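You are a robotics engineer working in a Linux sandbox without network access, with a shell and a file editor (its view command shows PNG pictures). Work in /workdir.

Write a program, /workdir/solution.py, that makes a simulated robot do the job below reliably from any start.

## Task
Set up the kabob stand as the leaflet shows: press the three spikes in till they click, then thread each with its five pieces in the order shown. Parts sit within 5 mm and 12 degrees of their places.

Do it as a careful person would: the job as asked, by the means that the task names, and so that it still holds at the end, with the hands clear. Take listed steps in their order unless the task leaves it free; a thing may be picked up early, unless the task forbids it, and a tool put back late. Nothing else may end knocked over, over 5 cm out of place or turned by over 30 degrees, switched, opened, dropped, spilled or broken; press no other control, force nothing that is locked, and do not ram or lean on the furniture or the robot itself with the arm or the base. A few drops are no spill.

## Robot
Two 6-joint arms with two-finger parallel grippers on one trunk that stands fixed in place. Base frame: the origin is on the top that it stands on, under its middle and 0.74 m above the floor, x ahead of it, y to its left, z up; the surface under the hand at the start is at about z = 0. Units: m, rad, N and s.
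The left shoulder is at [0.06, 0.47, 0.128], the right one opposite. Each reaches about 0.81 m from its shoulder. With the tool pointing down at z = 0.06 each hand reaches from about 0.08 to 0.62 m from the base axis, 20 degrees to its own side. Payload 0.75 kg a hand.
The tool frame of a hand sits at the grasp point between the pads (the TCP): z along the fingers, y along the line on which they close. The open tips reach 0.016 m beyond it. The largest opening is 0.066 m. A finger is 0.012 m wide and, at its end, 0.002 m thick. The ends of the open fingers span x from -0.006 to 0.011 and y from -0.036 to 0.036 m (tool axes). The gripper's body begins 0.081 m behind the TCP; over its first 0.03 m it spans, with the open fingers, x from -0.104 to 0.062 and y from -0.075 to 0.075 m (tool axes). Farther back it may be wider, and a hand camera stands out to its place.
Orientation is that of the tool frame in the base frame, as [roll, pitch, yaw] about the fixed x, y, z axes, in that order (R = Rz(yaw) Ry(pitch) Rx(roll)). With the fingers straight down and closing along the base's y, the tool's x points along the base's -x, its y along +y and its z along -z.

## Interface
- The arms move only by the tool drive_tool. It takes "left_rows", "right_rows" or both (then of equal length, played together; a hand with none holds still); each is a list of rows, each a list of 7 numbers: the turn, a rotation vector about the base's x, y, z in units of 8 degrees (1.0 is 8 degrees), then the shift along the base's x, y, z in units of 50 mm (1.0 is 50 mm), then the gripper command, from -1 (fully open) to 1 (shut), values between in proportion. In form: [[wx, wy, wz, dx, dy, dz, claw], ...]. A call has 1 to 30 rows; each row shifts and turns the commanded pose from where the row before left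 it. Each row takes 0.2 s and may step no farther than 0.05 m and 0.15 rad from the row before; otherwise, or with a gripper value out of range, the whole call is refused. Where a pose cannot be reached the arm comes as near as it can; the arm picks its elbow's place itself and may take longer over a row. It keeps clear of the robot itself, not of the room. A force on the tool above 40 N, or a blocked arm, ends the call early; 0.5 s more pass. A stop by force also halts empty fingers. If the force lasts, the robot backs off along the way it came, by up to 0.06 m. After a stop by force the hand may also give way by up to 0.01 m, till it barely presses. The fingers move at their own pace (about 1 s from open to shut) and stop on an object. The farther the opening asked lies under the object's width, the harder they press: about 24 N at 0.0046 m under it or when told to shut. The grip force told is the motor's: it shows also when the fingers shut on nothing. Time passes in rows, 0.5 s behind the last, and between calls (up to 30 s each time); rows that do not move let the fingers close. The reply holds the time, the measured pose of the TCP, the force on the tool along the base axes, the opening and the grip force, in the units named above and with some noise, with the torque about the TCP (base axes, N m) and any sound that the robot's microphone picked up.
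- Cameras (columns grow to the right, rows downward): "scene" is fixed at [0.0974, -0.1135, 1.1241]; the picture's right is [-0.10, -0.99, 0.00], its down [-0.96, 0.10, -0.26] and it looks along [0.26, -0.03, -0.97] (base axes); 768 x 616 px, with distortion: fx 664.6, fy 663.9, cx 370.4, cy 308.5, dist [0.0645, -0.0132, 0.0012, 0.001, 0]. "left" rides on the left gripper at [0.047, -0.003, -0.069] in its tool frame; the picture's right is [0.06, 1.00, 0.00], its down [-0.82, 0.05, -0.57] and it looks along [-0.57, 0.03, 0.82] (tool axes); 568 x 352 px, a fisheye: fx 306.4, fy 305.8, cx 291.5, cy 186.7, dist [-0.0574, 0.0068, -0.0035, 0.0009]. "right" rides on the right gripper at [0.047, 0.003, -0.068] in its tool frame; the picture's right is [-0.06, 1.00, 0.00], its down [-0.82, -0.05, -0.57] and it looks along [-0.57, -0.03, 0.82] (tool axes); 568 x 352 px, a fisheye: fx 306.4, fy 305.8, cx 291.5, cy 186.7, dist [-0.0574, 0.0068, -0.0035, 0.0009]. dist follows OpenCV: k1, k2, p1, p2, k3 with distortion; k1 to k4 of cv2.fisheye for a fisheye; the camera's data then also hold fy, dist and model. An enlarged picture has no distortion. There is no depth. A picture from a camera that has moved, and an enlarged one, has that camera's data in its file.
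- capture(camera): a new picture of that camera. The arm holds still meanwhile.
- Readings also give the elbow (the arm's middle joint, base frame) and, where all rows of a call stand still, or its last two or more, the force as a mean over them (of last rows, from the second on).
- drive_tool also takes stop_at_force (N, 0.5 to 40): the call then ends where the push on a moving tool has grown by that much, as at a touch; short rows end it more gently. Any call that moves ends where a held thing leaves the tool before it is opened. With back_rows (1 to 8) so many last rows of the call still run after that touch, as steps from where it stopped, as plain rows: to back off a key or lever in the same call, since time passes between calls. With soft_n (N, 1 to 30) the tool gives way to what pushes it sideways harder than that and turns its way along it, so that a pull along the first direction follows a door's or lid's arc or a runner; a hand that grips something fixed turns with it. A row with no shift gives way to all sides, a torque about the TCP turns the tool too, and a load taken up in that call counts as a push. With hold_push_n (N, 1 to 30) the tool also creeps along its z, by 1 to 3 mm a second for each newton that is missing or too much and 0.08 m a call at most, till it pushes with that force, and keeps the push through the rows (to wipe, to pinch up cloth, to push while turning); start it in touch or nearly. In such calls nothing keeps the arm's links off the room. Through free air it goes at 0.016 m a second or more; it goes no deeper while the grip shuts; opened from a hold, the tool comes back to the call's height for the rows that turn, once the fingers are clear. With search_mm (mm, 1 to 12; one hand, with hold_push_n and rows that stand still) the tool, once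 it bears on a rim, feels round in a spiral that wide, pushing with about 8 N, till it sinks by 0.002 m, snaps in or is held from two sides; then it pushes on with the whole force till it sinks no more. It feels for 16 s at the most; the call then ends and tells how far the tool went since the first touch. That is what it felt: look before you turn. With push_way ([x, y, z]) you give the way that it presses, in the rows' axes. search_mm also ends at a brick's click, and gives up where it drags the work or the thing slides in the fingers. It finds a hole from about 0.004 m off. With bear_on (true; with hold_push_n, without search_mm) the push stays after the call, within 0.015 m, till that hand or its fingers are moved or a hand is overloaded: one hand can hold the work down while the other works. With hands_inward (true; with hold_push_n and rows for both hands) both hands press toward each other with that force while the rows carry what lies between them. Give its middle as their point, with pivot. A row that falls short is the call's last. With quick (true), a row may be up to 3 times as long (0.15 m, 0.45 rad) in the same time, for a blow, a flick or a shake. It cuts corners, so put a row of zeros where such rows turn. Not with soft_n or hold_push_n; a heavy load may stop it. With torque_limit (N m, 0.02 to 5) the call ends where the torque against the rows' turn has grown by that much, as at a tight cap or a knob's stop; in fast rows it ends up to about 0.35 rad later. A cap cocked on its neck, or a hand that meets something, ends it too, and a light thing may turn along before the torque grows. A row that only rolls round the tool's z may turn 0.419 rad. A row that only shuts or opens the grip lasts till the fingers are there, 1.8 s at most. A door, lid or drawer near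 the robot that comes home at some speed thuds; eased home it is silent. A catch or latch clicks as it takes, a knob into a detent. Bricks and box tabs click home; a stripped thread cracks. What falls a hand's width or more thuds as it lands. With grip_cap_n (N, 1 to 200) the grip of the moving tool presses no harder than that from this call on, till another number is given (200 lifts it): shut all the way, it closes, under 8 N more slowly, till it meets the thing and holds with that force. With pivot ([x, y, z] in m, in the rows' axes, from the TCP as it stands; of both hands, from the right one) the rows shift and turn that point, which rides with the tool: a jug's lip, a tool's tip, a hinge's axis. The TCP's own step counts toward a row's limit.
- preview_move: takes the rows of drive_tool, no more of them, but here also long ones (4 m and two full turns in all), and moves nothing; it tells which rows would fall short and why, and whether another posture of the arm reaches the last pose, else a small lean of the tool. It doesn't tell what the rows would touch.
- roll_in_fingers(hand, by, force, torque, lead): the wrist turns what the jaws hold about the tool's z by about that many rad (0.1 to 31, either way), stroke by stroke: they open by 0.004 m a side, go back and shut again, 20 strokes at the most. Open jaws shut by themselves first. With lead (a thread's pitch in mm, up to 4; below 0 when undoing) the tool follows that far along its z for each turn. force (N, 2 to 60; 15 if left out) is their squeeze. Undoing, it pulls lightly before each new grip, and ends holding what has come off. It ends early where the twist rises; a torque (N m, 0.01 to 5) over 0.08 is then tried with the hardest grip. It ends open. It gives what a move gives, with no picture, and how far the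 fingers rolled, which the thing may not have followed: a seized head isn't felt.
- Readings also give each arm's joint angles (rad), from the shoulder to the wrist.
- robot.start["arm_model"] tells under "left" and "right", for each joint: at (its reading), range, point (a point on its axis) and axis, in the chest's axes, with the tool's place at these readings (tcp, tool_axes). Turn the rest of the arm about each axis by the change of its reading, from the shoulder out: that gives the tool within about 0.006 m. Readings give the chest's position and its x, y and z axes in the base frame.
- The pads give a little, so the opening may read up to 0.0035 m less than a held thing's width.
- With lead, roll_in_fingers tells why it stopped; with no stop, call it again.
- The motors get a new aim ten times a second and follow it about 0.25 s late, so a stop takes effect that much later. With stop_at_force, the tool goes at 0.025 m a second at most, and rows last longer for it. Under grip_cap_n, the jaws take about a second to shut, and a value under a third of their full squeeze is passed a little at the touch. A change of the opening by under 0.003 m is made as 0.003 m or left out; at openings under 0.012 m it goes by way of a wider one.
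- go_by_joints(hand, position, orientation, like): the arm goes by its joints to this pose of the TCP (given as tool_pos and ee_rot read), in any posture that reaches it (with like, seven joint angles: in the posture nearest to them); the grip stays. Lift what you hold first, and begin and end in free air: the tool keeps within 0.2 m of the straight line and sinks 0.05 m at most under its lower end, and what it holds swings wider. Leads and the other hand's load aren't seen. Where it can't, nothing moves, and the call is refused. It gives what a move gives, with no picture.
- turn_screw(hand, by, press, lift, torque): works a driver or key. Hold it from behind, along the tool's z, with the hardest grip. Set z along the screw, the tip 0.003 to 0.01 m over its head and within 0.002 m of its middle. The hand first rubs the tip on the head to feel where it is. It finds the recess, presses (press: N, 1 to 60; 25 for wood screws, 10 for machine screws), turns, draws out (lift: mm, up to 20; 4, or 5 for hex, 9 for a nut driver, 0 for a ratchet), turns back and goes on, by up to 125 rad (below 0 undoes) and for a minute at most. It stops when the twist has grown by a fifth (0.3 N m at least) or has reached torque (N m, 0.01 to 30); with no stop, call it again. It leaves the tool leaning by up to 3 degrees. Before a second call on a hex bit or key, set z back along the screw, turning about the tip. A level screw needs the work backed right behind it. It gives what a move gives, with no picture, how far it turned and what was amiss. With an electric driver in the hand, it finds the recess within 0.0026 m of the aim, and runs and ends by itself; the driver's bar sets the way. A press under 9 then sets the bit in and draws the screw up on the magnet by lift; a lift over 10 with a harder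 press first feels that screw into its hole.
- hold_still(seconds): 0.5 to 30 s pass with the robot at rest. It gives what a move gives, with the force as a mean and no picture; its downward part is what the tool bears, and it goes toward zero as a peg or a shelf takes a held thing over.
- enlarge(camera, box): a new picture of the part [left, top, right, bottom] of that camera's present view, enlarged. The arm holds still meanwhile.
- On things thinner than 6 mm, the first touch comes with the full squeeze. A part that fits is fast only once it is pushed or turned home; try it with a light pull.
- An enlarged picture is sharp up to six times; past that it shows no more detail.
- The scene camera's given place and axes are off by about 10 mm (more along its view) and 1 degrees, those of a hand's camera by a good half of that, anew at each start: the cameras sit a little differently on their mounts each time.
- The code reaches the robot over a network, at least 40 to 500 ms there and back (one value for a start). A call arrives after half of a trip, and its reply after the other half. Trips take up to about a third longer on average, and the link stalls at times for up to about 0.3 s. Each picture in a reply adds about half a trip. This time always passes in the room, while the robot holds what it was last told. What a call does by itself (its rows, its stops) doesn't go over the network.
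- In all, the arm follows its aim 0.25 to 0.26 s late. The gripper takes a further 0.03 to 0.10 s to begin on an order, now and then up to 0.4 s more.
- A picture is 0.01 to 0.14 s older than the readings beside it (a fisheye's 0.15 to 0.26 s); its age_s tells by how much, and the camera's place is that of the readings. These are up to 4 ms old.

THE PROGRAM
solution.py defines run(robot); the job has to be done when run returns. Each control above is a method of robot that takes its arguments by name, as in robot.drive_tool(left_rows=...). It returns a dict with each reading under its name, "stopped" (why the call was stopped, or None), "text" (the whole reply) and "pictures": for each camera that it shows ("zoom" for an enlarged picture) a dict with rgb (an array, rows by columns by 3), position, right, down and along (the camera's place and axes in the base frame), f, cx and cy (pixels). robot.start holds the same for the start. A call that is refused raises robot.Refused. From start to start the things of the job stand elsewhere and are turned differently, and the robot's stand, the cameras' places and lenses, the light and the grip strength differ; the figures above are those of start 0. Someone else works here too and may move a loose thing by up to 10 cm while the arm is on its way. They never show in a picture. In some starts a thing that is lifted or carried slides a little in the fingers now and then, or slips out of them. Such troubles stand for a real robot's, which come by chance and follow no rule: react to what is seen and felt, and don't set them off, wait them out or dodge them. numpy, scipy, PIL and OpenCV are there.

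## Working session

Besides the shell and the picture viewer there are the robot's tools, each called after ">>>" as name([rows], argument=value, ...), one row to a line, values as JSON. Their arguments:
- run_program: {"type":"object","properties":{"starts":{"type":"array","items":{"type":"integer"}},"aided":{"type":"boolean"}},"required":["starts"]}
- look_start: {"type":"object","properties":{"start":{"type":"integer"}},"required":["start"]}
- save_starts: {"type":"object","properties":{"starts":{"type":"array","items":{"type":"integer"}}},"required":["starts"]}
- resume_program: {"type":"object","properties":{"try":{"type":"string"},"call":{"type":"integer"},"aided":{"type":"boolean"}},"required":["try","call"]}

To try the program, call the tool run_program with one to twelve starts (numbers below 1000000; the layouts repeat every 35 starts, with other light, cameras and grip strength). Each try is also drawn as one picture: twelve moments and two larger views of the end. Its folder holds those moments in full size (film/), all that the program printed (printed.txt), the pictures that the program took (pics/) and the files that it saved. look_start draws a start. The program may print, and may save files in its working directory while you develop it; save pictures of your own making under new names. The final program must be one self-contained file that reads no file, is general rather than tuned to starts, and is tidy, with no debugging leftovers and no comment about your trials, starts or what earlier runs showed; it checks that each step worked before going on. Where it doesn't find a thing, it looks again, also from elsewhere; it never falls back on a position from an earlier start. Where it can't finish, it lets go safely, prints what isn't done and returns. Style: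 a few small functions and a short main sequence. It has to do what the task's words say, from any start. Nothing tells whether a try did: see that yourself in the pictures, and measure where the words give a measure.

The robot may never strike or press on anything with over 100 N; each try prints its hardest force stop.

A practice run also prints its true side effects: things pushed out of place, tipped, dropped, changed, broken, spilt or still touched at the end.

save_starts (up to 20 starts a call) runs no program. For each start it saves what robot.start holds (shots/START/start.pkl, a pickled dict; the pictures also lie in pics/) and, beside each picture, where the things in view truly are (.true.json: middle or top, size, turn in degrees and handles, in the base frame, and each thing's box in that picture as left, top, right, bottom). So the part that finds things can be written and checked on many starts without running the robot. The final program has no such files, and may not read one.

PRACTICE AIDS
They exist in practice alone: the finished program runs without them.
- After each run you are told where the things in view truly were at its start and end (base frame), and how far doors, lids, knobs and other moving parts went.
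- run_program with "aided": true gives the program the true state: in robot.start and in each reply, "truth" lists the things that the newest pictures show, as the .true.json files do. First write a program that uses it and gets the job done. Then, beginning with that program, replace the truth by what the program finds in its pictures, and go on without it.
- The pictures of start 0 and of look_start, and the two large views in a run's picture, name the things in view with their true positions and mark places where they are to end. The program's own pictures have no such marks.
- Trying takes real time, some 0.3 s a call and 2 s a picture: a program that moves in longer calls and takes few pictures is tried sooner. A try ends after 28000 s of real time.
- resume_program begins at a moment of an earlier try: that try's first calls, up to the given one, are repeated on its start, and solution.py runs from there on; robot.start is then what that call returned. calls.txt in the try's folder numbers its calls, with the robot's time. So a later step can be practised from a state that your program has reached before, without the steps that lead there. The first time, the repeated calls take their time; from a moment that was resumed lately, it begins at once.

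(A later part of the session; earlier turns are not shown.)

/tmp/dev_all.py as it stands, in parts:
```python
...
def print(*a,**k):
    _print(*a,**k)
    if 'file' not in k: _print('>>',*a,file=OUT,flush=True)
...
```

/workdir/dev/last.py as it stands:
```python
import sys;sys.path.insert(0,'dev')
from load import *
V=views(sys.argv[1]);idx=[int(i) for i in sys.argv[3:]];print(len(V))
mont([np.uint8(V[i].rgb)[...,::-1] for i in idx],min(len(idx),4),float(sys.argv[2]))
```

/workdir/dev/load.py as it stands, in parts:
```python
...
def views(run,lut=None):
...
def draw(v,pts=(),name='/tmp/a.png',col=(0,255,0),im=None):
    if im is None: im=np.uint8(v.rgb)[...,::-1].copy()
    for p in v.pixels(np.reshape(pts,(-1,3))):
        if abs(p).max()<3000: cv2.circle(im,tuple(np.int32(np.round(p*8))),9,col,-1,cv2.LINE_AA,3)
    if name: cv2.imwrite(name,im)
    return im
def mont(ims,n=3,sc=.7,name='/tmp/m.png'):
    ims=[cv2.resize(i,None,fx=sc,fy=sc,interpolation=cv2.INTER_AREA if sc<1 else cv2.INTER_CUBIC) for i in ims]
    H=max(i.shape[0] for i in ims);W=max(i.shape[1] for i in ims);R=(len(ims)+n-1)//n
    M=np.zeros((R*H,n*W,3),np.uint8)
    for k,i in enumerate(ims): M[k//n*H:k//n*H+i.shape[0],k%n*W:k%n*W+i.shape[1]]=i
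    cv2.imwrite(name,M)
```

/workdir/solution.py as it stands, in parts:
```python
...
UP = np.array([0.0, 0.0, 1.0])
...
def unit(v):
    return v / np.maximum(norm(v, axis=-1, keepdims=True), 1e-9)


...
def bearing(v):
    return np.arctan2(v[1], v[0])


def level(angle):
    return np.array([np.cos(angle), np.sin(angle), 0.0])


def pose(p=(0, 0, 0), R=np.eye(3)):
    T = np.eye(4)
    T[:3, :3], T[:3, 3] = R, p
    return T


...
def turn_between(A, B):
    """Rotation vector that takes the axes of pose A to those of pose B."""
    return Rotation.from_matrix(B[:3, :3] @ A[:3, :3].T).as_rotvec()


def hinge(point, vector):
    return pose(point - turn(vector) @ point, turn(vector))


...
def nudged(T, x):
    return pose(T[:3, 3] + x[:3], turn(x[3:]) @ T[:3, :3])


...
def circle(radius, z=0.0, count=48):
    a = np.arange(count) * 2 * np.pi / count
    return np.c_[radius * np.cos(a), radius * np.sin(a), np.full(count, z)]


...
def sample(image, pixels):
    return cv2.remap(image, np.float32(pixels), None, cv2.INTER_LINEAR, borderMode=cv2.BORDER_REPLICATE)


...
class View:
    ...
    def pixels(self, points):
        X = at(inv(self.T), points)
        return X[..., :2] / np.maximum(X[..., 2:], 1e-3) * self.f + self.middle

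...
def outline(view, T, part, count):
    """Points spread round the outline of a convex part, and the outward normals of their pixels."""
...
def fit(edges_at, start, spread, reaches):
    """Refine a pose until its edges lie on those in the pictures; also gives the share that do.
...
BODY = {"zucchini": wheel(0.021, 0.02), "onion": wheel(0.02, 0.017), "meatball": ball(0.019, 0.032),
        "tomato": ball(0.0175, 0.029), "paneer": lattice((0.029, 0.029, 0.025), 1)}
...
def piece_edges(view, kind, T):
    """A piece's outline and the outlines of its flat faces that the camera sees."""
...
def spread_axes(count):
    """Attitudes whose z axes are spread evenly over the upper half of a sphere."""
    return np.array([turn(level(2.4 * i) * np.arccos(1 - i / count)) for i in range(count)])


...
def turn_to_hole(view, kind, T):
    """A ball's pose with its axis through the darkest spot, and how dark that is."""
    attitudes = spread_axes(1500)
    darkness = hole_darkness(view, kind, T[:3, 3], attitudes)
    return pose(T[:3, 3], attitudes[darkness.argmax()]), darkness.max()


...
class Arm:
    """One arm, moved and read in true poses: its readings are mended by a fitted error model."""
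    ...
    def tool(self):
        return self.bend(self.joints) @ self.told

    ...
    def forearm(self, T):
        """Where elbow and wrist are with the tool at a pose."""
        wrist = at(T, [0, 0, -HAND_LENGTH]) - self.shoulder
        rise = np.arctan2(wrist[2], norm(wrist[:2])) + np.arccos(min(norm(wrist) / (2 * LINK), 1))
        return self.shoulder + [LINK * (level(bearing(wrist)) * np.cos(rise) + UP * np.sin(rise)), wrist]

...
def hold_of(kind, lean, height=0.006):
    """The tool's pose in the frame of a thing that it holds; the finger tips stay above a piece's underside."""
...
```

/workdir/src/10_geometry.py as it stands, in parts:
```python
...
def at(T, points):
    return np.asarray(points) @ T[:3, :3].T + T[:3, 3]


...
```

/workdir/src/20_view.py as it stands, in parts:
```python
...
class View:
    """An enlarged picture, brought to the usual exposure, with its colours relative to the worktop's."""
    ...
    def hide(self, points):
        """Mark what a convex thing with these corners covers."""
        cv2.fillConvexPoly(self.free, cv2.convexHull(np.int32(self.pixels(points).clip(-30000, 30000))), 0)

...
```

```bash
cd /workdir && cat src/20_view.py
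```

```text
# ---------------------------------------------------------------- pictures

USUAL_WOOD = np.float32([0.33, -0.42, 4.6])


def camera_pose(picture):
    axes = np.c_[picture["right"], picture["down"], picture["along"]]
    return pose(picture["position"], Rotation.from_matrix(axes).as_matrix())


def sample(image, pixels):
    return cv2.remap(image, np.float32(pixels), None, cv2.INTER_LINEAR, borderMode=cv2.BORDER_REPLICATE)


def colours(rgb):
    """Each pixel as log(R/G), log(B/G) and log brightness."""
    logs = np.log(cv2.GaussianBlur(np.float32(rgb), (0, 0), 0.8) + 6)
    return np.dstack([logs[..., 0] - logs[..., 1], logs[..., 2] - logs[..., 1], logs.mean(2)])


def rgb_of(colour):
    logs = np.float32([colour[0], 0, colour[1]])
    return np.exp(logs - logs.mean() + colour[2]) - 6


def radiance(rgb):
    """Undoes the camera's tone curve."""
    y = (np.clip(rgb, 0, 255) / 255) ** 2.2
    return y / (1 - 0.7 * y)


def wood_colour(rgb):
    """The colour of the worktop in a picture, which tells the light and the camera's cast."""
    pixels, wood = colours(rgb).reshape(-1, 3)[::7], USUAL_WOOD
    for width in (0.25, 0.1, 0.06, 0.06):
        wood = np.median(np.r_[[wood], pixels[norm((pixels - wood) * [1, 1, 0.25], axis=1) < width]], 0)
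    return wood


class View:
    """An enlarged picture, brought to the usual exposure, with its colours relative to the worktop's."""

    def __init__(self, picture, wood):
        self.rgb = np.float32(picture["rgb"])
        light = radiance(self.rgb) * radiance(rgb_of(USUAL_WOOD)) / radiance(rgb_of(wood))
        self.hue = colours(255 * (light / (1 + 0.7 * light)) ** (1 / 2.2)) - USUAL_WOOD
        self.edgy = np.maximum(self.hue, np.float32([-9, -0.7, -9])) * np.float32([1, 1, 0.4])
        self.free = np.pad(np.ones(np.array(self.rgb.shape[:2]) - 6, np.float32), 3)
        self.f, self.middle = picture["f"], np.array([picture["cx"], picture["cy"]])
        self.T = self.told = camera_pose(picture)

    def hide(self, points):
        """Mark what a convex thing with these corners covers."""
        cv2.fillConvexPoly(self.free, cv2.convexHull(np.int32(self.pixels(points).clip(-30000, 30000))), 0)

    def pixels(self, points):
        X = at(inv(self.T), points)
        return X[..., :2] / np.maximum(X[..., 2:], 1e-3) * self.f + self.middle

    def rays(self, pixels):
        d = (np.asarray(pixels) - self.middle) / self.f
        return unit(np.concatenate([d, np.ones_like(d[..., :1])], -1)) @ self.T[:3, :3].T

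    def on_level(self, pixels, z):
        d = self.rays(pixels)
        return self.T[:3, 3] + d * (z - self.T[2, 3]) / d[..., 2:]

    def shows(self, points):
        q = self.pixels(points)
        return sample(self.free, q.reshape(-1, q.shape[-2], 2)).reshape(q.shape[:-1]) > 0.99

    def scale(self, point):
        """Pixels per metre at a point."""
        return self.f / max(at(inv(self.T), point)[2], 0.02)


def outline(view, T, part, count):
    """Points spread round the outline of a convex part, and the outward normals of their pixels."""
    q = view.pixels(at(T, part))
    a = cv2.convexHull(np.float32(q), returnPoints=False)[:, 0]
    b = np.roll(a, -1)
    lengths = norm(q[b] - q[a], axis=1)
    ends = np.cumsum(lengths)
    s = (np.arange(count) + 0.5) / count * ends[-1]
    k = np.searchsorted(ends, s)
    share = ((ends[k] - s) / lengths[k])[:, None]
    return part[a[k]] * share + part[b[k]] * (1 - share), unit(q[b] - q[a])[k] @ [[0, -1], [1, 0]]


def steps(image, pixels, normals, reach):
    """Offset along each normal at which the image falls most, and how much it falls there."""
    t = np.linspace(-1.5, 1.5, 37) * reach
    profile = sample(image, pixels[:, None] + normals[:, None] * t[:, None])
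    kernel = np.r_[np.linspace(0.3, 1, 5), 0, -np.linspace(1, 0.3, 5)][None] / 3.25
    fall = cv2.filter2D(profile, -1, kernel, borderType=cv2.BORDER_REPLICATE)
    fall = fall if fall.ndim == 2 else norm(fall, axis=2)
    k = (fall * np.exp(-0.3 * (t / reach) ** 2))[:, 5:-5].argmax(1) + 5
    before, best, after = (fall[np.arange(len(k)), k + d] for d in (-1, 0, 1))
    between = np.clip((after - before) / np.maximum(2 * (2 * best - before - after), 1e-6), -1, 1)
    return t[k] + between * (t[1] - t[0]), best


def fit(edges_at, start, spread, reaches):
    """Refine a pose until its edges lie on those in the pictures; also gives the share that do.

    edges_at(T) lists (view, image, contrast, model points, normals); spread is the prior's width."""
    x = np.zeros(6)
    for reach in reaches:
        found, seen, clear = [], [], []
        for view, image, contrast, points, normals in edges_at(nudged(start, x)):
            world = at(nudged(start, x), points)
            q, scale = view.pixels(world), view.scale(world.mean(0))
            offset, fall = steps(image, q, normals, max(reach * scale, 3))
            seen += list(view.shows(world))
            clear += list(np.clip(fall / contrast, 0, 1))
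            found.append((view, points, normals, q + normals * offset[:, None], scale))
        weight = np.multiply(seen, clear)

        def misses(y):
            T = nudged(start, y)
            return np.concatenate([((v.pixels(at(T, p)) - q) * n).sum(1) / s for v, p, n, q, s in found])

        for width in (reach, reach / 2, reach / 4, reach / 4):
            miss = misses(x)
            slope = np.array([misses(x + d) - miss for d in np.eye(6) * 1e-4]).T / 1e-4
            w = weight / (1 + (miss / width) ** 2) ** 2 / 0.001 ** 2
            prior = 1 / np.square(spread)
            x -= np.linalg.solve(slope.T * w @ slope + np.diag(prior), slope.T @ (w * miss) + prior * x)
    return nudged(start, x), np.mean(weight * (abs(misses(x)) < 0.0008)) / max(np.mean(seen), 0.6)


def grid(middle, half, cell):
    steps_ = np.arange(-half, half, cell)
    return middle + np.stack(np.meshgrid(steps_, steps_, [0.0], indexing="ij"), -1)[:, :, 0]


def ring_mean(image, inner, outer, cell):
    n = int(outer / cell) + 1
    d = np.hypot(*np.mgrid[-n:n + 1, -n:n + 1]) * cell
    kernel = np.float32((d >= inner) & (d < outer))
    return cv2.filter2D(image, -1, kernel / kernel.sum())


def socket_score(hue, cell):
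    redness = np.clip(hue[..., 0] - hue[..., 1] + 0.74, -0.7, 0.1)
    return ring_mean(redness, 0.006, 0.010, cell) - ring_mean(redness, 0.012, 0.017, cell) \
        - 2 * np.maximum(ring_mean(redness, 0.013, 0.028, cell), -0.15) - 0.3


def collar_score(hue, cell):
    rack = np.exp(-(((hue[..., :2] - [-0.13, -0.04]) / [0.08, 0.13]) ** 2).sum(-1) / 2) * (hue[..., 2] > -0.5)
    grey = np.clip(hue[..., 1] / 0.2, 0, 1) * (abs(hue[..., 0] + hue[..., 1]) < 0.2)
    return np.minimum(ring_mean(np.float32(grey), 0.005, 0.012, cell), ring_mean(np.float32(rack), 0.015, 0.024, cell))


def find_row(views, middle, half, score_of, gap, slack):
    """Three round things in a row across the table, right to left, and how clearly they show."""
    cell = 0.002
    points = grid(middle, half, cell)
    seen = [view.shows(points) for view in views]
    scores = [score_of(sample(view.hue, view.pixels(points)), cell) for view in views]
    score = np.sum(np.multiply(seen, scores), 0) / np.maximum(np.sum(seen, 0), 1)
    n = int(slack / cell)
    loose = cv2.dilate(score, np.ones((2 * n + 1, 2 * n + 1)))
    best = (-9, None)
    for angle in np.radians(np.arange(45, 136, 3)):
        d = np.round(level(angle)[:2] * gap / cell).astype(int)
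        three = np.array([loose, np.roll(loose, d, (0, 1)), np.roll(loose, -d, (0, 1))])
        total = (three.min(0) + three.mean(0)) / 2
        k = np.array(np.unravel_index(total.argmax(), total.shape))
        best = max(best, (total.max(), [k - d, k, k + d]), key=lambda b: b[0])
    row = []
    for i, j in best[1]:
        near = (abs(np.indices(score.shape) - np.array([i, j])[:, None, None]) <= n + 1).all(0)
        row.append(points[np.unravel_index(np.where(near, score, -9).argmax(), score.shape)])
    return np.array(row), best[0]


def fit_socket(view, near):
    rim = circle(SOCKET_R)
    redness = np.clip(view.hue[..., 0] - view.hue[..., 1] + 0.74, -1, 0.1)
    T, share = fit(lambda T: [(view, redness, 0.1, *outline(view, T, rim, 40))], pose(near),
                   [0.01] * 3 + [0.1] * 3, [0.004, 0.002, 0.001])
    return T[:3, 3], share
```

```bash
cd /workdir && cat dev/load.py && python3 - <<'P'
import pickle,numpy as np
V=pickle.load(open('runs/026_start5/views.pkl','rb'))
for i,v in enumerate(V):
    if 790<v['t']<880 or 1000<v['t']<1110: print(i,v['arm'],round(v['t']),v['width'],v['tool'][:3,3].round(3),end=' | ')
P
```

```text
import json,glob,cv2,numpy as np,sys
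sys.path.insert(0,'/workdir')
def pic(f):
    j=json.load(open(f[:-4]+'.json')); 
    j['rgb']=cv2.imread(f)[...,::-1].copy()
    return j
import pickle
def views(run,lut=None):
    import solution as S
    out=[];W={}
    for d in pickle.load(open(f'/workdir/runs/{run}/views.pkl','rb')):
        T=d['T'];rgb=cv2.imdecode(d['png'],1);wood=d.get('wood',S.USUAL_WOOD)
        if lut is not None: rgb=np.dstack([lut[c][rgb[...,c]] for c in range(3)])
        if run<'025':
            w=W.setdefault(d['arm'],[wood])
            if d['f']<900 and d['tool'][2,3]>.22 and d['width']>.05: w.append(S.wood_colour(rgb))
            wood=np.median(w[-5:],0)
        v=S.View(dict(rgb=rgb,f=d['f'],cx=d['cx'],cy=d['cy'],position=T[:3,3],right=T[:3,0],down=T[:3,1],along=T[:3,2]),wood)
        for side in (1,-1): v.hide(S.at(d['tool'],(S.FINGER+[0,d['width']/2,0])*[1,side,1]))
        v.tool,v.width,v.arm,v.t=d['tool'],d['width'],d['arm'],d['t'];v.extra=d;out.append(v)
    return out
def draw(v,pts=(),name='/tmp/a.png',col=(0,255,0),im=None):
    if im is None: im=np.uint8(v.rgb)[...,::-1].copy()
    for p in v.pixels(np.reshape(pts,(-1,3))):
        if abs(p).max()<3000: cv2.circle(im,tuple(np.int32(np.round(p*8))),9,col,-1,cv2.LINE_AA,3)
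    if name: cv2.imwrite(name,im)
    return im
def mont(ims,n=3,sc=.7,name='/tmp/m.png'):
    ims=[cv2.resize(i,None,fx=sc,fy=sc,interpolation=cv2.INTER_AREA if sc<1 else cv2.INTER_CUBIC) for i in ims]
    H=max(i.shape[0] for i in ims);W=max(i.shape[1] for i in ims);R=(len(ims)+n-1)//n
    M=np.zeros((R*H,n*W,3),np.uint8)
    for k,i in enumerate(ims): M[k//n*H:k//n*H+i.shape[0],k%n*W:k%n*W+i.shape[1]]=i
    cv2.imwrite(name,M)
146 right 792 0.03 [0.406 0.101 0.087] | 147 right 800 0.03 [ 0.339 -0.165  0.228] | 148 right 802 0.03 [ 0.308 -0.153  0.226] | 149 right 813 0.03 [ 0.307 -0.155  0.175] | 150 right 822 0.03 [ 0.281 -0.125  0.231] | 151 right 824 0.03 [ 0.306 -0.152  0.228] | 152 right 837 0.03 [ 0.307 -0.151  0.175] | 153 right 851 0.0507 [ 0.217 -0.319  0.254] | 154 left 857 0.0659 [0.363 0.262 0.241] | 155 left 857 0.0659 [0.363 0.262 0.241] | 156 left 864 0.0422 [0.543 0.24  0.054] | 157 left 872 0.0278 [0.545 0.236 0.081] | 173 left 1006 0.0303 [0.14  0.332 0.083] | 174 left 1029 0.0659 [0.292 0.327 0.256] | 175 left 1029 0.0659 [0.292 0.327 0.256] | 176 left 1035 0.0511 [0.371 0.246 0.069] | 177 left 1046 0.0333 [0.37  0.248 0.097] | 178 left 1052 0.0333 [ 0.282 -0.001  0.24 ] | 179 left 1054 0.0333 [0.316 0.015 0.234] | 180 left 1063 0.0281 [0.315 0.015 0.181] | 181 left 1070 0.0285 [ 0.286 -0.004  0.235] | 182 left 1071 0.0285 [0.323 0.004 0.232] | 183 left 1081 0.0281 [0.324 0.003 0.177] | 184 left 1110 0.0511 [0.237 0.156 0.251] | 
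```

```bash
cd /workdir && python3 dev/last.py 026_start5 0.55 146 147 149 152 176 177 179 180 181 183 173 175
```

```text
bash:  5080 Killed                     python3 dev/last.py 026_start5 0.55 146 147 149 152 176 177 179 180 181 183 173 175
```

View /tmp/m.png

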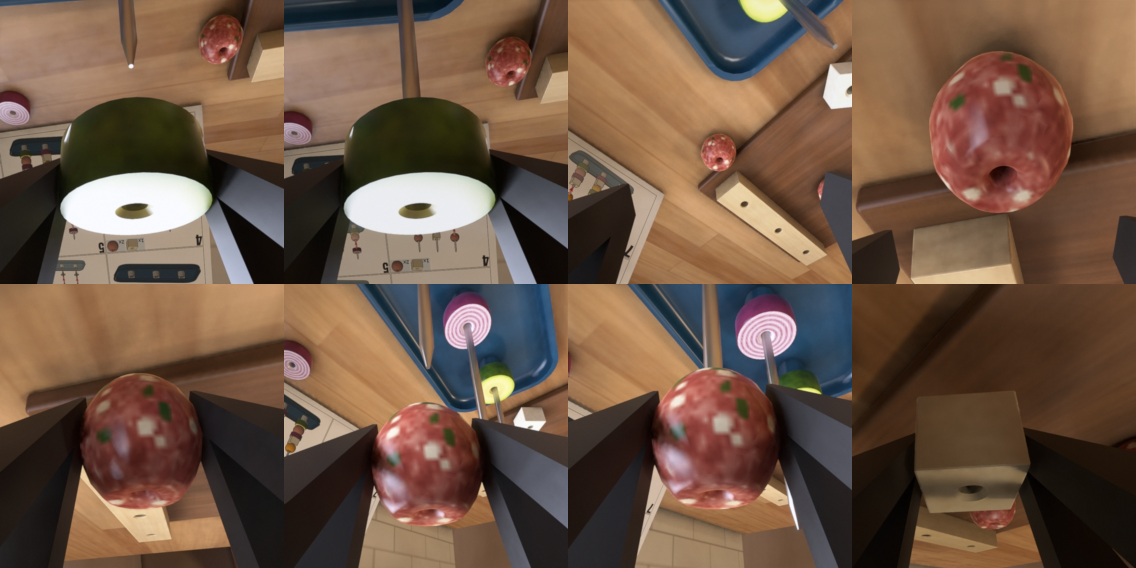

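```bash
cd /workdir && python3 - <<'P'
s=open('dev/load.py').read()
a=s.index('def views(');b=s.index('def draw(')
s=s[:a]+'''class views:
    def __init__(self,run): self.D=pickle.load(open(f'/workdir/runs/{run}/views.pkl','rb'))
    def __len__(self): return len(self.D)
    def __getitem__(self,i):
        import solution as S
        d=self.D[i];T=d['T'];rgb=cv2.imdecode(d['png'],1);wood=d.get('wood',S.USUAL_WOOD)
        v=S.View(dict(rgb=rgb,f=d['f'],cx=d['cx'],cy=d['cy'],position=T[:3,3],right=T[:3,0],down=T[:3,1],along=T[:3,2]),wood)
        for side in (1,-1): v.hide(S.at(d['tool'],(S.FINGER+[0,d['width']/2,0])*[1,side,1]))
        v.tool,v.width,v.arm,v.t=d['tool'],d['width'],d['arm'],d['t'];v.extra=d
        return v
'''+s[b:]
open('dev/load.py','w').write(s)
P
rm /tmp/m.png; free -g | head -2; python3 dev/last.py 026_start5 0.55 146 147 149 152 176 177 179 180 181 183 173 175
```

```text
               total        used        free      shared  buff/cache   available
Mem:               3           0           3           0           0           3
311
```

View /tmp/m.png

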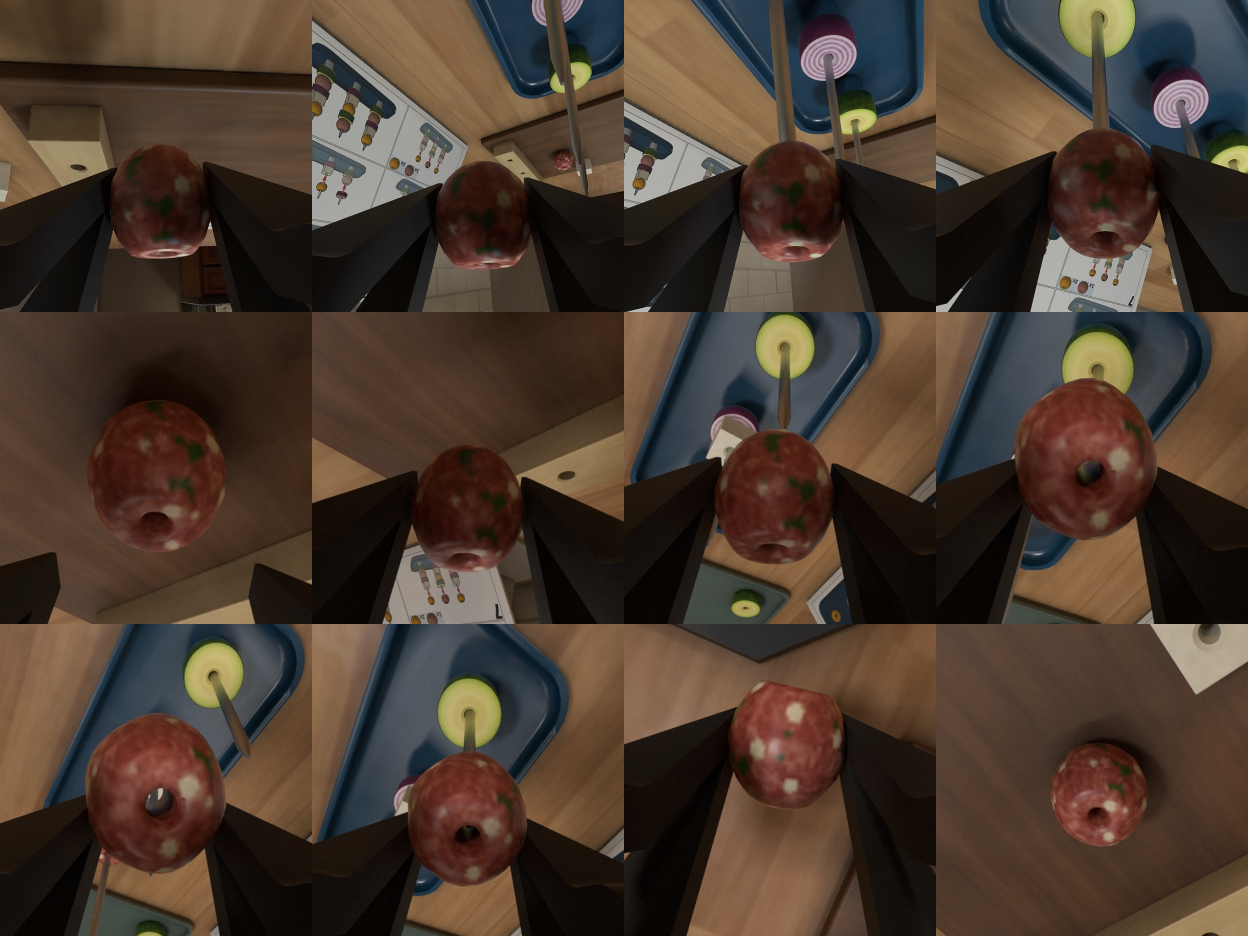

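```bash
cd /workdir && python3 - <<'P'
import json,glob
t=json.load(open(glob.glob('shots/5/pics/*scene.true.json')[0]))
for x in (t if isinstance(t,list) else t.get('things',t)):
    print(str(x)[:200])
P
cat > dev/ball1.py <<'P'
import sys;sys.path.insert(0,'dev')
from load import *
import solution as S
from solution import *
np.set_printoptions(suppress=True,precision=3)
V=views('026_start5');ims=[]
for i,lean in ((146,.7),(149,.7),(177,.52),(179,.52)):
    v=V[i];H=inv(hold_of('meatball',lean))
    T,a=fit(lambda T:piece_edges(v,'meatball',T),v.tool@H,np.repeat((.006,.001),3),(.006,.004,.002,.001))
    print(i,((inv(v.tool)@T-H)[:3,3]*1000),a,v.width)
    im=draw(v,at(T,outline(v,T,BODY['meatball'],60)[0]),None)
    im=draw(v,at(T,np.r_[circle(.0035,.016,20),circle(.0102,.016,30)]),None,(255,255,0),im)
    c=np.int32(v.pixels(T[:3,3]));ims.append(np.uint8(np.clip(im[c[1]-150:c[1]+150,c[0]-150:c[0]+150]*1.5,0,255)))
mont(ims,4,1.1)
P
python3 dev/ball1.py
```

```text
{'name': 'iron drip pan', 'centre': [0.314, -0.066, 0.013], 'size': [0.26, 0.13, 0.026], 'yaw': -92.0, 'tilt': 0, 'foot_top_z': [0.0, 0.026], 'box': [313, 290, 433, 416]}
{'name': 'zucchini wheel', 'centre': [0.438, -0.313, 0.014], 'size': [0.042, 0.042, 0.02], 'yaw': -97.0, 'tilt': 0, 'foot_top_z': [0.004, 0.024], 'box': [511, 375, 535, 400]}
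{'name': 'beef meatball', 'centre': [0.398, 0.107, 0.016], 'size': [0.038, 0.038, 0.032], 'yaw': 75.0, 'tilt': 0, 'foot_top_z': [0.0, 0.032], 'box': [334, 258, 352, 277]}
{'name': 'red onion wheel', 'centre': [0.149, -0.114, 0.009], 'size': [0.04, 0.04, 0.017], 'yaw': 50.0, 'tilt': 0, 'foot_top_z': [0.0, 0.017], 'box': [329, 420, 352, 443]}
{'name': 'paneer cube', 'centre': [0.537, 0.245, 0.013], 'size': [0.029, 0.029, 0.025], 'yaw': 61.0, 'tilt': 0, 'foot_top_z': [0.0, 0.025], 'box': [330, 175, 348, 196]}
{'name': 'yellow tomato', 'centre': [0.444, -0.54, 0.015], 'size': [0.035, 0.035, 0.029], 'yaw': -176.0, 'tilt': 0, 'foot_top_z': [0.0, 0.029], 'box': [617, 456, 638, 476]}
{'name': 'red onion wheel', 'centre': [0.34, -0.385, 0.013], 'size': [0.04, 0.04, 0.017], 'yaw': -88.0, 'tilt': 0, 'foot_top_z': [0.004, 0.021], 'box': [510, 440, 534, 464]}
{'name': 'paneer cube', 'centre': [0.206, 0.196, 0.025], 'size': [0.029, 0.029, 0.025], 'yaw': 60.0, 'tilt': 0, 'foot_top_z': [0.012, 0.037], 'box': [232, 293, 253, 315]}
{'name': 'yellow tomato', 'centre': [0.608, -0.414, 0.015], 'size': [0.035, 0.035, 0.029], 'yaw': 148.0, 'tilt': 0, 'foot_top_z': [0.0, 0.029], 'box': [610, 349, 630, 367]}
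{'name': 'zucchini wheel', 'centre': [0.441, -0.151, 0.01], 'size': [0.042, 0.042, 0.02], 'yaw': -82.0, 'tilt': 0, 'foot_top_z': [0.0, 0.02], 'box': [451, 322, 467, 345]}
{'name': 'beef meatball', 'centre': [0.37, 0.245, 0.028], 'size': [0.038, 0.038, 0.032], 'yaw': -88.0, 'tilt': 0, 'foot_top_z': [0.012, 0.044], 'box': [274, 224, 293, 243]}
{'name': 'zucchini wheel', 'centre': [0.257, -0.35, 0.014], 'size': [0.042, 0.042, 0.02], 'yaw': -72.0, 'tilt': 0, 'foot_top_z': [0.004, 0.024]}
{'name': 'beef meatball', 'centre': [0.129, 0.338, 0.017], 'size': [0.038, 0.038, 0.032], 'yaw': 29.0, 'tilt': 98, 'foot_top_z': [-0.009, 0.044], 'box': [154, 278, 174, 298]}
{'name': 'red onion wheel', 'centre': [0.286, -0.456, 0.013], 'size': [0.04, 0.04, 0.017], 'yaw': -50.0, 'tilt': 0, 'foot_top_z': [0.004, 0.021], 'box': [524, 489, 549, 514]}
{'name': 'paneer cube', 'centre': [0.338, 0.314, 0.025], 'size': [0.029, 0.029, 0.025], 'yaw': 91.0, 'tilt': 0, 'foot_top_z': [0.012, 0.037], 'box': [237, 214, 258, 237]}
{'name': 'yellow tomato', 'centre': [0.182, -0.236, 0.015], 'size': [0.035, 0.035, 0.029], 'yaw': 96.0, 'tilt': 0, 'foot_top_z': [0.0, 0.029], 'box': [393, 452, 412, 472]}
146 [-3.929 -5.001  3.163] 0.5118238925933838 0.03
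149 [-2.251 -1.711 -0.069] 0.6152877 0.03
177 [-2.912  0.843  2.202] 0.6042697945156612 0.0333
179 [-3.415  1.877  2.388] 0.7173391612800392 0.0333
```

View /tmp/m.png

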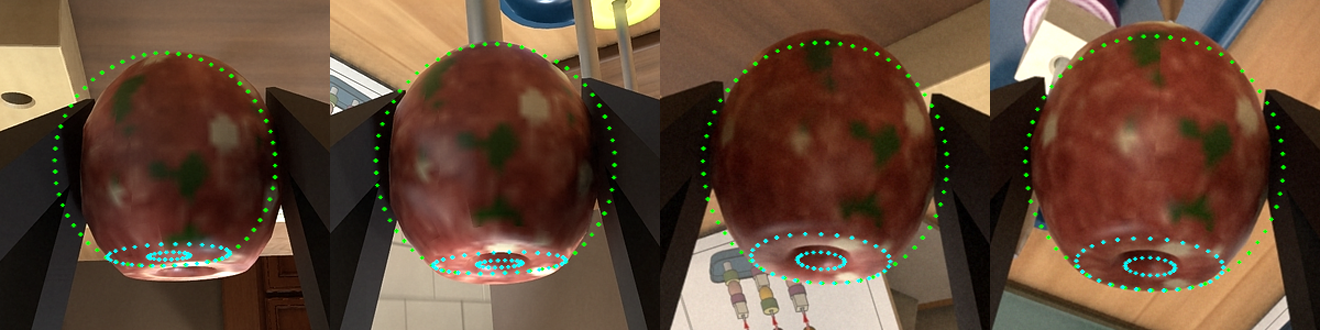

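```bash
cd /workdir && cat > dev/ball1.py <<'P'
import sys;sys.path.insert(0,'dev')
from load import *
import solution as S
from solution import *
np.set_printoptions(suppress=True,precision=2)
V=views('026_start5');ims=[]
def edges(v,T,s,b,c=None):
    R=v.tool[:3,:3].T@T[:3,:3];M=R.T@np.diag([b,s,c or b])@R
    return [(v,v.hue[...,0]+v.hue[...,1],.12,*outline(v,T,BODY['meatball']@M,60))]
for i,lean in ((146,.7),(147,.7),(149,.7),(152,.35),(177,.52),(179,.52)):
    v=V[i];H=inv(hold_of('meatball',lean));res=[]
    for s in np.arange(.76,1.01,.04):
        for b in (1,1.03,1.06,1.09,1.12):
            T,a=fit(lambda T:edges(v,T,s,b),v.tool@H,np.repeat((.004,.15),3),(.006,.004,.002,.001))
            res.append((round(float(a),2),round(s,2),b,T))
    res.sort(key=lambda r:-r[0])
    print(i,v.width,[r[:3] for r in res[:5]])
    a,s,b,T=res[0];x=inv(v.tool)@T;print('  ',(x-H)[:3,3]*1000,np.degrees(turn_between(H,x)))
    im=draw(v,at(T,edges(v,T,s,b)[0][3]),None)
    im=draw(v,at(T,np.r_[circle(.0035,.016*b,20),circle(.0102,.016*b,30)]),None,(255,255,0),im)
    c=np.int32(v.pixels(T[:3,3]));ims.append(np.uint8(np.clip(im[c[1]-140:c[1]+140,c[0]-140:c[0]+140]*1.5,0,255)))
mont(ims,6,.8)
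P
python3 dev/ball1.py
```

```text
146 0.03 [(0.76, np.float64(0.96), 1.03), (0.74, np.float64(0.84), 1.12), (0.73, np.float64(0.88), 1.06), (0.71, np.float64(0.84), 1.09), (0.69, np.float64(0.92), 1.06)]
   [-4.1  -2.41 -0.11] [ 1.4   3.97 -1.12]
147 0.03 [(0.8, np.float64(0.84), 1.09), (0.79, np.float64(0.84), 1.06), (0.79, np.float64(0.88), 1.12), (0.79, np.float64(0.92), 1.03), (0.78, np.float64(0.88), 1.06)]
   [-3.05 -1.39 -0.93] [-1.18  3.24  0.64]
149 0.03 [(0.88, np.float64(0.8), 1), (0.88, np.float64(0.88), 1.09), (0.87, np.float64(0.88), 1.03), (0.87, np.float64(0.88), 1.06), (0.86, np.float64(0.84), 1)]
   [-0.46 -1.24 -4.31] [ 0.28 -1.76 -0.08]
152 0.03 [(0.8, np.float64(0.88), 1), (0.8, np.float64(0.92), 1), (0.76, np.float64(0.76), 1), (0.76, np.float64(0.76), 1.06), (0.76, np.float64(0.92), 1.03)]
   [-2.98 -1.21 -2.73] [-0.79  0.25  1.74]
177 0.0333 [(0.91, np.float64(0.84), 1.03), (0.88, np.float64(0.84), 1), (0.86, np.float64(0.88), 1.03), (0.84, np.float64(0.88), 1.06), (0.84, np.float64(0.92), 1.09)]
   [-0.17  0.75 -1.4 ] [-2.75  1.22  2.87]
179 0.0333 [(0.98, np.float64(0.84), 1), (0.97, np.float64(0.88), 1.03), (0.93, np.float64(0.92), 1.06), (0.91, np.float64(0.92), 1.03), (0.88, np.float64(0.84), 1.03)]
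   [-0.03  1.41 -2.11] [-2.07  1.64  2.2 ]
```

View /tmp/m.png

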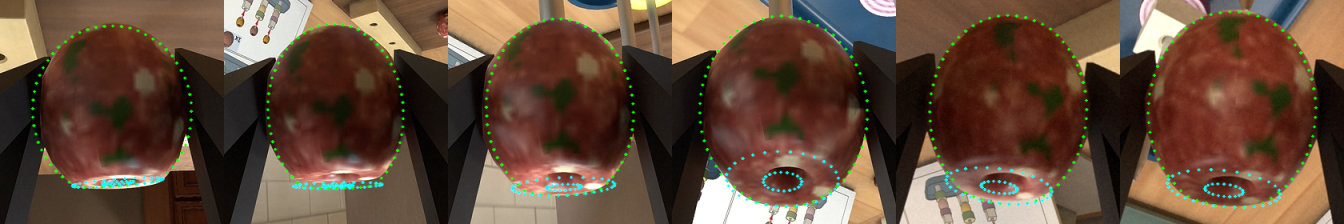

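```bash
cd /workdir && cat > dev/ball2.py <<'P'
import sys;sys.path.insert(0,'dev')
from load import *
import solution as S
from solution import *
np.set_printoptions(suppress=True,precision=2,linewidth=200)
V=views('026_start5');ims=[]
def edges(v,T,s=.87,b=1.055):
    R=v.tool[:3,:3].T@T[:3,:3];M=R.T@np.diag([b,s,b])@R
    return [(v,v.hue[...,0]+v.hue[...,1],.12,*outline(v,T,BODY['meatball']@M,60))]
def dark(v,T,A):
    facing=A[:,:,2]@unit(v.T[:3,3]-T[:3,3])
    rings=np.r_[circle(.001,.0155,8),circle(.0025,.0155,16),circle(.0075,.0168,24)]
    P=T[:3,3]+rings@A.transpose(0,2,1)*np.sign(facing)[:,None,None]
    light=sample(v.hue[...,2],v.pixels(P))
    return (np.percentile(light[:,24:],25,axis=1)-np.sort(light[:,:24])[:,6:].mean(1))*(abs(facing)>.3)
for i,lean in ((146,.7),(147,.7),(149,.7),(152,.7),(177,.52),(179,.52),(180,.52),(183,.52)):
    v=V[i];H=inv(hold_of('meatball',lean));res=[]
    for pitch in (-.8,-.4,0,.4,.8):
        r=[]
        for x,z in product((0,-.008,.008),repeat=2):
            st=nudged(v.tool@H,np.r_[v.tool[:3,:3]@[x,0,z],v.tool[:3,1]*pitch])
            r.append(fit(lambda T:edges(v,T),st,np.repeat((.004,.15),3),(.006,.004,.002,.001)))
        res.append(max(r,key=lambda f:f[1]))
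    print(i,[(round(float(a),2),int(np.degrees(turn_between(H,inv(v.tool)@T))[1])) for T,a in res])
    T,a=max(res,key=lambda f:f[1])
    A=spread_axes(1500);d=dark(v,T,A);k=d.argmax();ax=A[k][:,2];ax0=(v.tool@H)[:3,2];ax*=np.sign(ax@ax0)
    print('    hole',d[k].round(2),np.degrees(v.tool[:3,:3].T@np.cross(ax0,ax)),'old',turn_to_hole(v,'meatball',T)[1].round(2),((inv(v.tool)@T-H)[:3,3]*1000))
    im=draw(v,at(T,edges(v,T)[0][3]),None)
    im=draw(v,at(pose(T[:3,3],A[k]),circle(.0035,.016,20)),None,(255,255,0),im)
    c=np.int32(v.pixels(T[:3,3]));ims.append(np.uint8(np.clip(im[c[1]-150:c[1]+150,c[0]-140:c[0]+140]*1.5,0,255)))
mont(ims,8,.6)
P
python3 dev/ball2.py
```

```text
146 [(0.59, -46), (0.6, -23), (0.67, 1), (0.58, 21), (0.6, 46)]
    hole 0.25 [  9.06 -50.89  -7.63] old 0.41 [-5.96 -3.19  7.03]
147 [(0.7, -46), (0.65, -23), (0.81, 2), (0.79, 18), (0.62, 46)]
    hole 0.35 [ 26.15  -1.81 -22.03] old 0.49 [-3.41 -1.22  0.66]
149 [(0.74, -46), (0.78, -22), (0.87, 0), (0.82, 18), (0.79, 47)]
    hole 0.44 [ 2.29 -9.36 -1.93] old 0.48 [-2.69 -1.88 -0.69]
152 [(0.75, -47), (0.82, -22), (0.76, 0), (0.8, 24), (0.87, 41)]
    hole 0.71 [ -1.18 -20.1    1.  ] old 0.82 [-4.19 -1.24 -0.87]
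177 [(0.79, -46), (0.8, -23), (0.89, 2), (0.89, 23), (0.74, 46)]
    hole 0.67 [-1.77 -1.93  1.01] old 0.34 [-1.96  0.69  1.6 ]
179 [(0.85, -46), (0.85, -23), (0.86, 3), (0.92, 24), (0.72, 41)]
    hole 0.37 [-0.31 -1.16  0.18] old 0.17 [-1.94  1.34  1.11]
180 [(0.84, -45), (0.85, -22), (0.77, 0), (0.72, 22), (0.67, 47)]
    hole 0.56 [  8.91 -38.88  -5.1 ] old 0.57 [ 9.81  1.05 -2.27]
183 [(0.87, -45), (0.85, -23), (0.9, 0), (0.8, 25), (0.67, 48)]
    hole 0.76 [  2.48 -38.93  -1.42] old 0.9 [ 9.59  0.64 -5.92]
```

View /tmp/m.png

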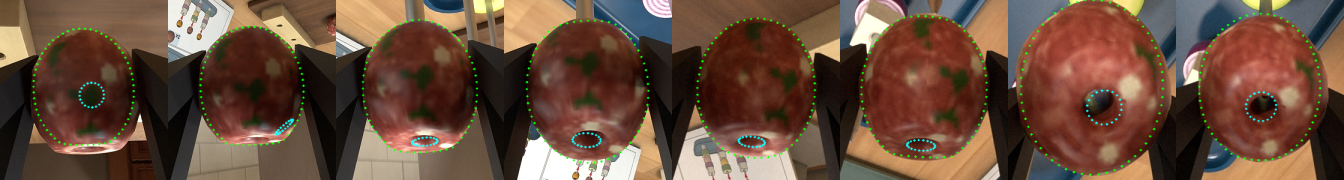

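```bash
cd /workdir && cat > dev/dr.py <<'P'
import re,numpy as np
def drives(run):
    out=[]
    for l in open(f'/workdir/runs/{run}/drives.txt'):
        g=re.findall(r'\[([^\]]*)\]',l);t,a=l.split()[:2]
        v=[np.array(x.replace(',',' ').split(),float) for x in g[:5]]
        out.append(dict(t=float(t),arm=a,p=v[0],lead=v[1],rot=v[2],F=v[3],q=v[4],line=l))
    return out
P
cat > /tmp/t.py <<'P'
import sys;sys.path.insert(0,'dev');sys.path.insert(0,'.')
from dr import *
import pickle
np.set_printoptions(suppress=True,precision=2,linewidth=200)
for run in ('026_start5','025_start0','023_start0'):
    D=drives(run)[:790];R=[]
    for a,b in zip(D,D[1:]):
        if a['arm']==b['arm'] and b['p'][2]<a['p'][2]-2 and np.linalg.norm((a['p']-b['p'])[:2])<10:
            r=np.hypot(b['p'][0]-60,abs(b['p'][1])-470 if (b['p'][1]>0)==(b['arm']=='l') else abs(b['p'][1])+470)
            R.append((r,b['lead'][2],b['F'][2]))
    R=np.array(R)
    for lo in range(100,700,100):
        k=(R[:,0]>=lo)&(R[:,0]<lo+100)
        if k.any(): print(run,lo,k.sum(),'lead',np.percentile(R[k,1],[0,50,100]),'Fz',np.percentile(R[k,2],[0,50,90,100]))
# IK check
import solution as S
from solution import *
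class Rb: start=pickle.load(open('shots/5/start.pkl','rb'))
arm=Arm(Rb,'left');rng=np.random.default_rng(0)
m=arm.model
for _ in range(4):
    q=np.array([rng.uniform(0,1.3),rng.uniform(-.3,.5),0,rng.uniform(1.3,2.3),rng.uniform(-1.5,1.5),rng.uniform(.2,1.5),rng.uniform(-3,3)])
    T=np.eye(4)
    for j in (0,1,3,4,5,6): T=T@hinge(arm.chest+m['point'][j],np.array(m['axis'][j])*(q[j]-m['at'][j]))
    T=T@pose(arm.chest+m['tcp'],np.array(m['tool_axes']).T)
    e,w=arm.forearm(T)-arm.shoulder;f=unit(w-e);h=np.cross(UP,level(bearing(w)));a=unit(np.cross(f,T[:3,2]))
    print(q[4:],np.array([np.arctan2(np.cross(h,a)@f,h@a),np.arccos(f@T[:3,2]),np.arctan2(a@T[:3,0],a@T[:3,1])]))
P
python3 /tmp/t.py
```

```text
026_start5 100 6 lead [-6.1  -5.75 -5.2 ] Fz [1.1  1.5  1.95 2.2 ]
026_start5 200 18 lead [-9.2  -7.25 -5.5 ] Fz [-4.   1.5  2.2  3.2]
026_start5 300 31 lead [-8.1 -4.2  1.8] Fz [-0.4  1.3  2.   4.5]
026_start5 400 107 lead [-11.   -4.4   7.3] Fz [-2.8  1.5  2.4 13.6]
026_start5 500 67 lead [-7.6 -1.1 18.1] Fz [-3.4  1.4  2.5  6.7]
026_start5 600 32 lead [-6.   1.3 20.6] Fz [-2.7  0.8  2.1  2.8]
025_start0 100 6 lead [-3.3 -2.7 -1.9] Fz [0.5  1.2  1.45 1.5 ]
025_start0 200 6 lead [-3.7 -3.2  0.3] Fz [1.8  1.95 2.25 2.3 ]
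025_start0 300 27 lead [-2.7 -0.2  6.1] Fz [-1.9   1.4   2.34  2.6 ]
025_start0 400 29 lead [-1.6  2.9 13.5] Fz [-2.6   1.3   2.44  3.  ]
025_start0 500 6 lead [ 2.6  3.7 22.6] Fz [0.4 1.9 3.5 4.3]
025_start0 600 7 lead [2.3 3.6 7.1] Fz [0.6  1.3  2.02 2.34]
023_start0 300 11 lead [-6.7 -1.6 -0.7] Fz [-0.3  1.9  5.3  6.7]
023_start0 500 14 lead [-1.8  -0.45  4.  ] Fz [0.5  1.35 2.64 3.1 ]
023_start0 600 29 lead [-1.7  3.1 28.8] Fz [-2.3   1.4   2.28  2.6 ]
[-1.45  1.26  2.48] [ 1.45  1.26 -2.47]
[ 1.31  1.26 -2.98] [-1.3   1.26  2.97]
[-0.97  1.32  0.25] [ 0.97  1.33 -0.24]
[-1.13  1.07  0.88] [ 1.13  1.07 -0.88]
```

```bash
cd /workdir && sed -n '484,492p;672,677p' runs/026_start5/drives.txt | cut -c1-130; cat src/40_calib.py | head -90
```

```text
836.4 r [ 305.3 -145.9  180.4] lead [-1.4  1.9 -6.2] [-1.  -0.7 -0.2] [ 1.8 -0.7  1.4] 0.03 [0.906, -0.059, 0.0, 1.847, 0.042, 0.9
837.3 r [ 305.2 -145.1  177.5] lead [-1.8  1.9 -5.3] [-1.  -0.6 -0. ] [ 1.  -0.2  2.4] 0.03 [0.909, -0.054, 0.0, 1.85, 0.035, 0.98
838.6 r [ 305.3 -145.3  152.2] lead [-2.2  2.1 -5. ] [-0.9 -0.3  0.4] [1.5 0.1 2.2] 0.03 [0.911, -0.033, 0.0, 1.913, 0.035, 0.895,
839.7 r [ 305.2 -145.4  127.4] lead [-2.4  2.2 -5.2] [-0.6 -0.5  0.4] [1.7 0.  2.9] 0.03 [0.908, -0.002, 0.0, 1.962, 0.045, 0.822,
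840.7 r [ 305.8 -145.6  103.5] lead [-2.9  2.4 -6.3] [-0.5 -0.7  0.3] [ 1.1 -0.7  3. ] 0.03 [0.906, 0.031, 0.0, 2.011, 0.051, 0.74
841.8 r [ 306.7 -145.2   87.3] lead [ -3.9   1.8 -11. ] [-1.3 -0.   0.2] [-3.  -6.6 13.6] 0.03 [0.908, 0.051, 0.0, 2.053, 0.049, 0
842.6 r [ 306.9 -145.4   87.6] lead [-0.2  0.8 -0.2] [-0.3 -0.3 -0.8] [0.8 0.4 1.8] 0.03 [0.899, 0.049, 0.0, 2.053, 0.072, 0.656, 
843.7 r [ 306.  -145.9   87.8] lead [ 0.7  1.3 -0.4] [-0.2 -0.8 -0.5] [-0.46  0.1   1.04] 0.0507 [0.899, 0.049, 0.0, 2.053, 0.077,
844.6 r [ 304.3 -147.4   94.5] lead [2.4 2.8 7.9] [ 0.6 -1.7 -0.4] [-0.5  0.7 -2.8] 0.0507 [0.897, 0.04, 0.0, 2.032, 0.077, 0.714,
1095.8 l [367.6 254.7  36.7] lead [ 0.3 -0.2 -4.5] [ 0.3 -0.2 -0. ] [ 0.2 -0.7  0.6] 0.0281 [0.576, 0.038, 0.0, 2.318, 0.211, 0.31
1096.7 l [369.1 252.7  27.9] lead [-1.   1.  -5.7] [0.1 0.2 0. ] [0.4 0.4 4.5] 0.0281 [0.581, 0.068, 0.0, 2.323, 0.227, 0.272, -0.
1097.5 l [369.1 252.4  27.8] lead [-2.2  2.7 -7.5] [0.6 0.5 0.1] [0.1 0.7 9.8] 0.0281 [0.578, 0.068, 0.0, 2.325, 0.267, 0.267, -0.
1098.4 l [369.1 252.3  27.8] lead [-3.4  4.2 -9.2] [1.1 0.7 0.1] [ 1.5 -1.5  9.2] 0.0281 [0.576, 0.068, 0.0, 2.327, 0.283, 0.265, 
1099.2 l [368.  252.5  27.7] lead [ 0.5 -0.4  0.2] [-0.1 -0.2  0.1] [ 2.4 -1.8 -0.1] 0.0281 [0.576, 0.066, 0.0, 2.327, 0.284, 0.27
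1100.3 l [367.6 252.5  27.8] lead [ 0.9 -0.4  0.1] [ 0.1 -0.4  0.3] [ 2.37 -1.12 -0.2 ] 0.0511 [0.571, 0.065, 0.0, 2.328, 0.312, 0
# ---------------------------------------------------------------- calibration

# per view: swing round the shoulder, distance drawn back, height, turn about the line of sight
CALIBRATION_VIEWS = [(0, 0.14, 0.27, 0), (0.25, 0.1, 0.24, 0.8), (0.3, 0.22, 0.3, -0.5), (0, 0.24, 0.24, 0.6),
                     (-0.25, 0.22, 0.3, 0.6), (-0.22, 0.1, 0.24, -0.8), (0, 0.0, 0.29, -0.6), (0, 0.0, 0.235, 0.7)]
FINGER_CORNERS = np.array([[0.006, -0.0335, FINGER_END], [0.006, 0.0335, FINGER_END]])


def socket_row(pan):
    """The three sockets, right to left, of a pan at (x, y, direction of its long side)."""
    return np.r_[pan[:2], SOCKET_Z] + np.outer([-1, 0, 1], level(pan[2])) * SOCKET_GAP


def row_pose(row):
    return np.r_[row.mean(0)[:2], bearing(row[2] - row[0])]


def finger_corners(arm, views):
    """Pixels of the two finger ends: they stay dark while the background changes."""
    light = cv2.GaussianBlur(np.sort([v.rgb.max(2) for v in views], 0)[-2], (0, 0), 1)
    views[0].T = arm.mount @ pose(arm.errors[6:9], turn(arm.errors[9:]))
    corners, (y, x) = [], np.indices(light.shape)
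    for (u, v), inward in zip(views[0].pixels(FINGER_CORNERS), (1, -1)):
        near = np.hypot(x - u, y - v) < 0.016 * views[0].scale(FINGER_CORNERS[0])
        dark = near & (light < np.percentile(light[near], [5, 60]).mean())
        labels = cv2.connectedComponents(cv2.morphologyEx(np.uint8(dark), cv2.MORPH_OPEN, np.ones((3, 3))))[1]
        finger = labels == np.bincount(labels[(labels > 0) & (y > v) & (inward * (x - u) < 0)], minlength=1).argmax()
        ahead = np.where(finger, 0.7 * inward * x - y, -np.inf)
        best = ahead > ahead.max() - 1.5
        corners.append([x[best].mean(), y[best].mean()])
    return np.array(corners)


def solve_errors(arm, sights, fingers, pan, pan_spread):
    """Fit the arm's error model and the pan's place to the sockets and finger ends that were seen."""
    spread = np.r_[[0.015] * 3, [0.04] * 3, [0.006] * 3, [0.008] * 3, pan_spread]

    def misses(x):
        arm.errors, out = x[:12], [x / spread * 0.4]
        for view, index, q in sights:
            view.T, socket = arm.true_camera(view.joints, view.told), socket_row(pan + x[12:])[index]
            out.append((view.pixels(socket) - q) / view.scale(socket) * 1000)
        for view, q in fingers:
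            view.T = arm.mount @ pose(x[6:9], turn(x[9:12]))
            out.append((view.pixels(FINGER_CORNERS) - q).ravel() / view.scale(FINGER_CORNERS[0]) * 2000)
        return np.concatenate(out)

    best = least_squares(misses, np.r_[arm.errors, 0, 0, 0], loss="soft_l1", f_scale=0.5, x_scale=spread)
    return pan + best.x[12:], abs(misses(best.x)[15:])


def calibrate(arm, pan, pan_spread):
    """Look at the sockets from several sides to learn the arm's errors; gives the pan's mended place."""
    sights, backgrounds, middle = [], [], socket_row(pan)[1]
    for where in CALIBRATION_VIEWS:
        arm.face(middle, *where)
        backgrounds.append(arm.enlarge([110, 90, 470, 250]))
        view = arm.look(socket_row(pan), 0.04 if sights else 0.09)
        row, score = find_row([view], middle, 0.2, socket_score, SOCKET_GAP, 0.006 if sights else 0.02)
        for index, near in enumerate(row if score > 0.1 else []):
            socket, share = fit_socket(view, near)
            if share > 0.7:
                sights.append((view, index, view.pixels(socket)))
        solve_errors(arm, sights, [], pan, pan_spread)
    pan, miss = solve_errors(arm, sights, [(backgrounds[0], finger_corners(arm, backgrounds))], pan, pan_spread)
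    dbg(arm.name, len(sights), np.degrees(arm.errors[:6]).round(1), (arm.errors[6:9] * 1000).round(1), np.degrees(arm.errors[9:]).round(1), 'miss', np.percentile(miss[:-4], [50, 80, 100]).round(2), miss[-4:].round(2), pan.round(4))
    if len(sights) < 10 or np.median(miss) > 1:
        raise Trouble(f"the {arm.name} arm could not be calibrated on the pan's sockets")
    return pan


def scene_view(robot, points=None, margin=0):
    """The fixed camera's whole view, or the part round some points."""
    lens = robot.start["pictures"]["scene"]
    size = np.array(lens["rgb"].shape[1::-1])
    box = np.r_[0, 0, size]
    if points is not None:
        X = at(inv(camera_pose(lens)), np.reshape(points, (-1, 3)))
        q, pad = X[:, :2] / X[:, 2:] * lens["f"] + [lens["cx"], lens["cy"]], margin * lens["f"] / X[:, 2].mean()
        box = np.r_[np.clip(q.min(0) - pad, 0, size - 60), np.clip(q.max(0) + pad, 60, size)]
    return View(robot.enlarge(camera="scene", box=[float(b) for b in box])["pictures"]["zoom"], wood_colour(lens["rgb"]))
```

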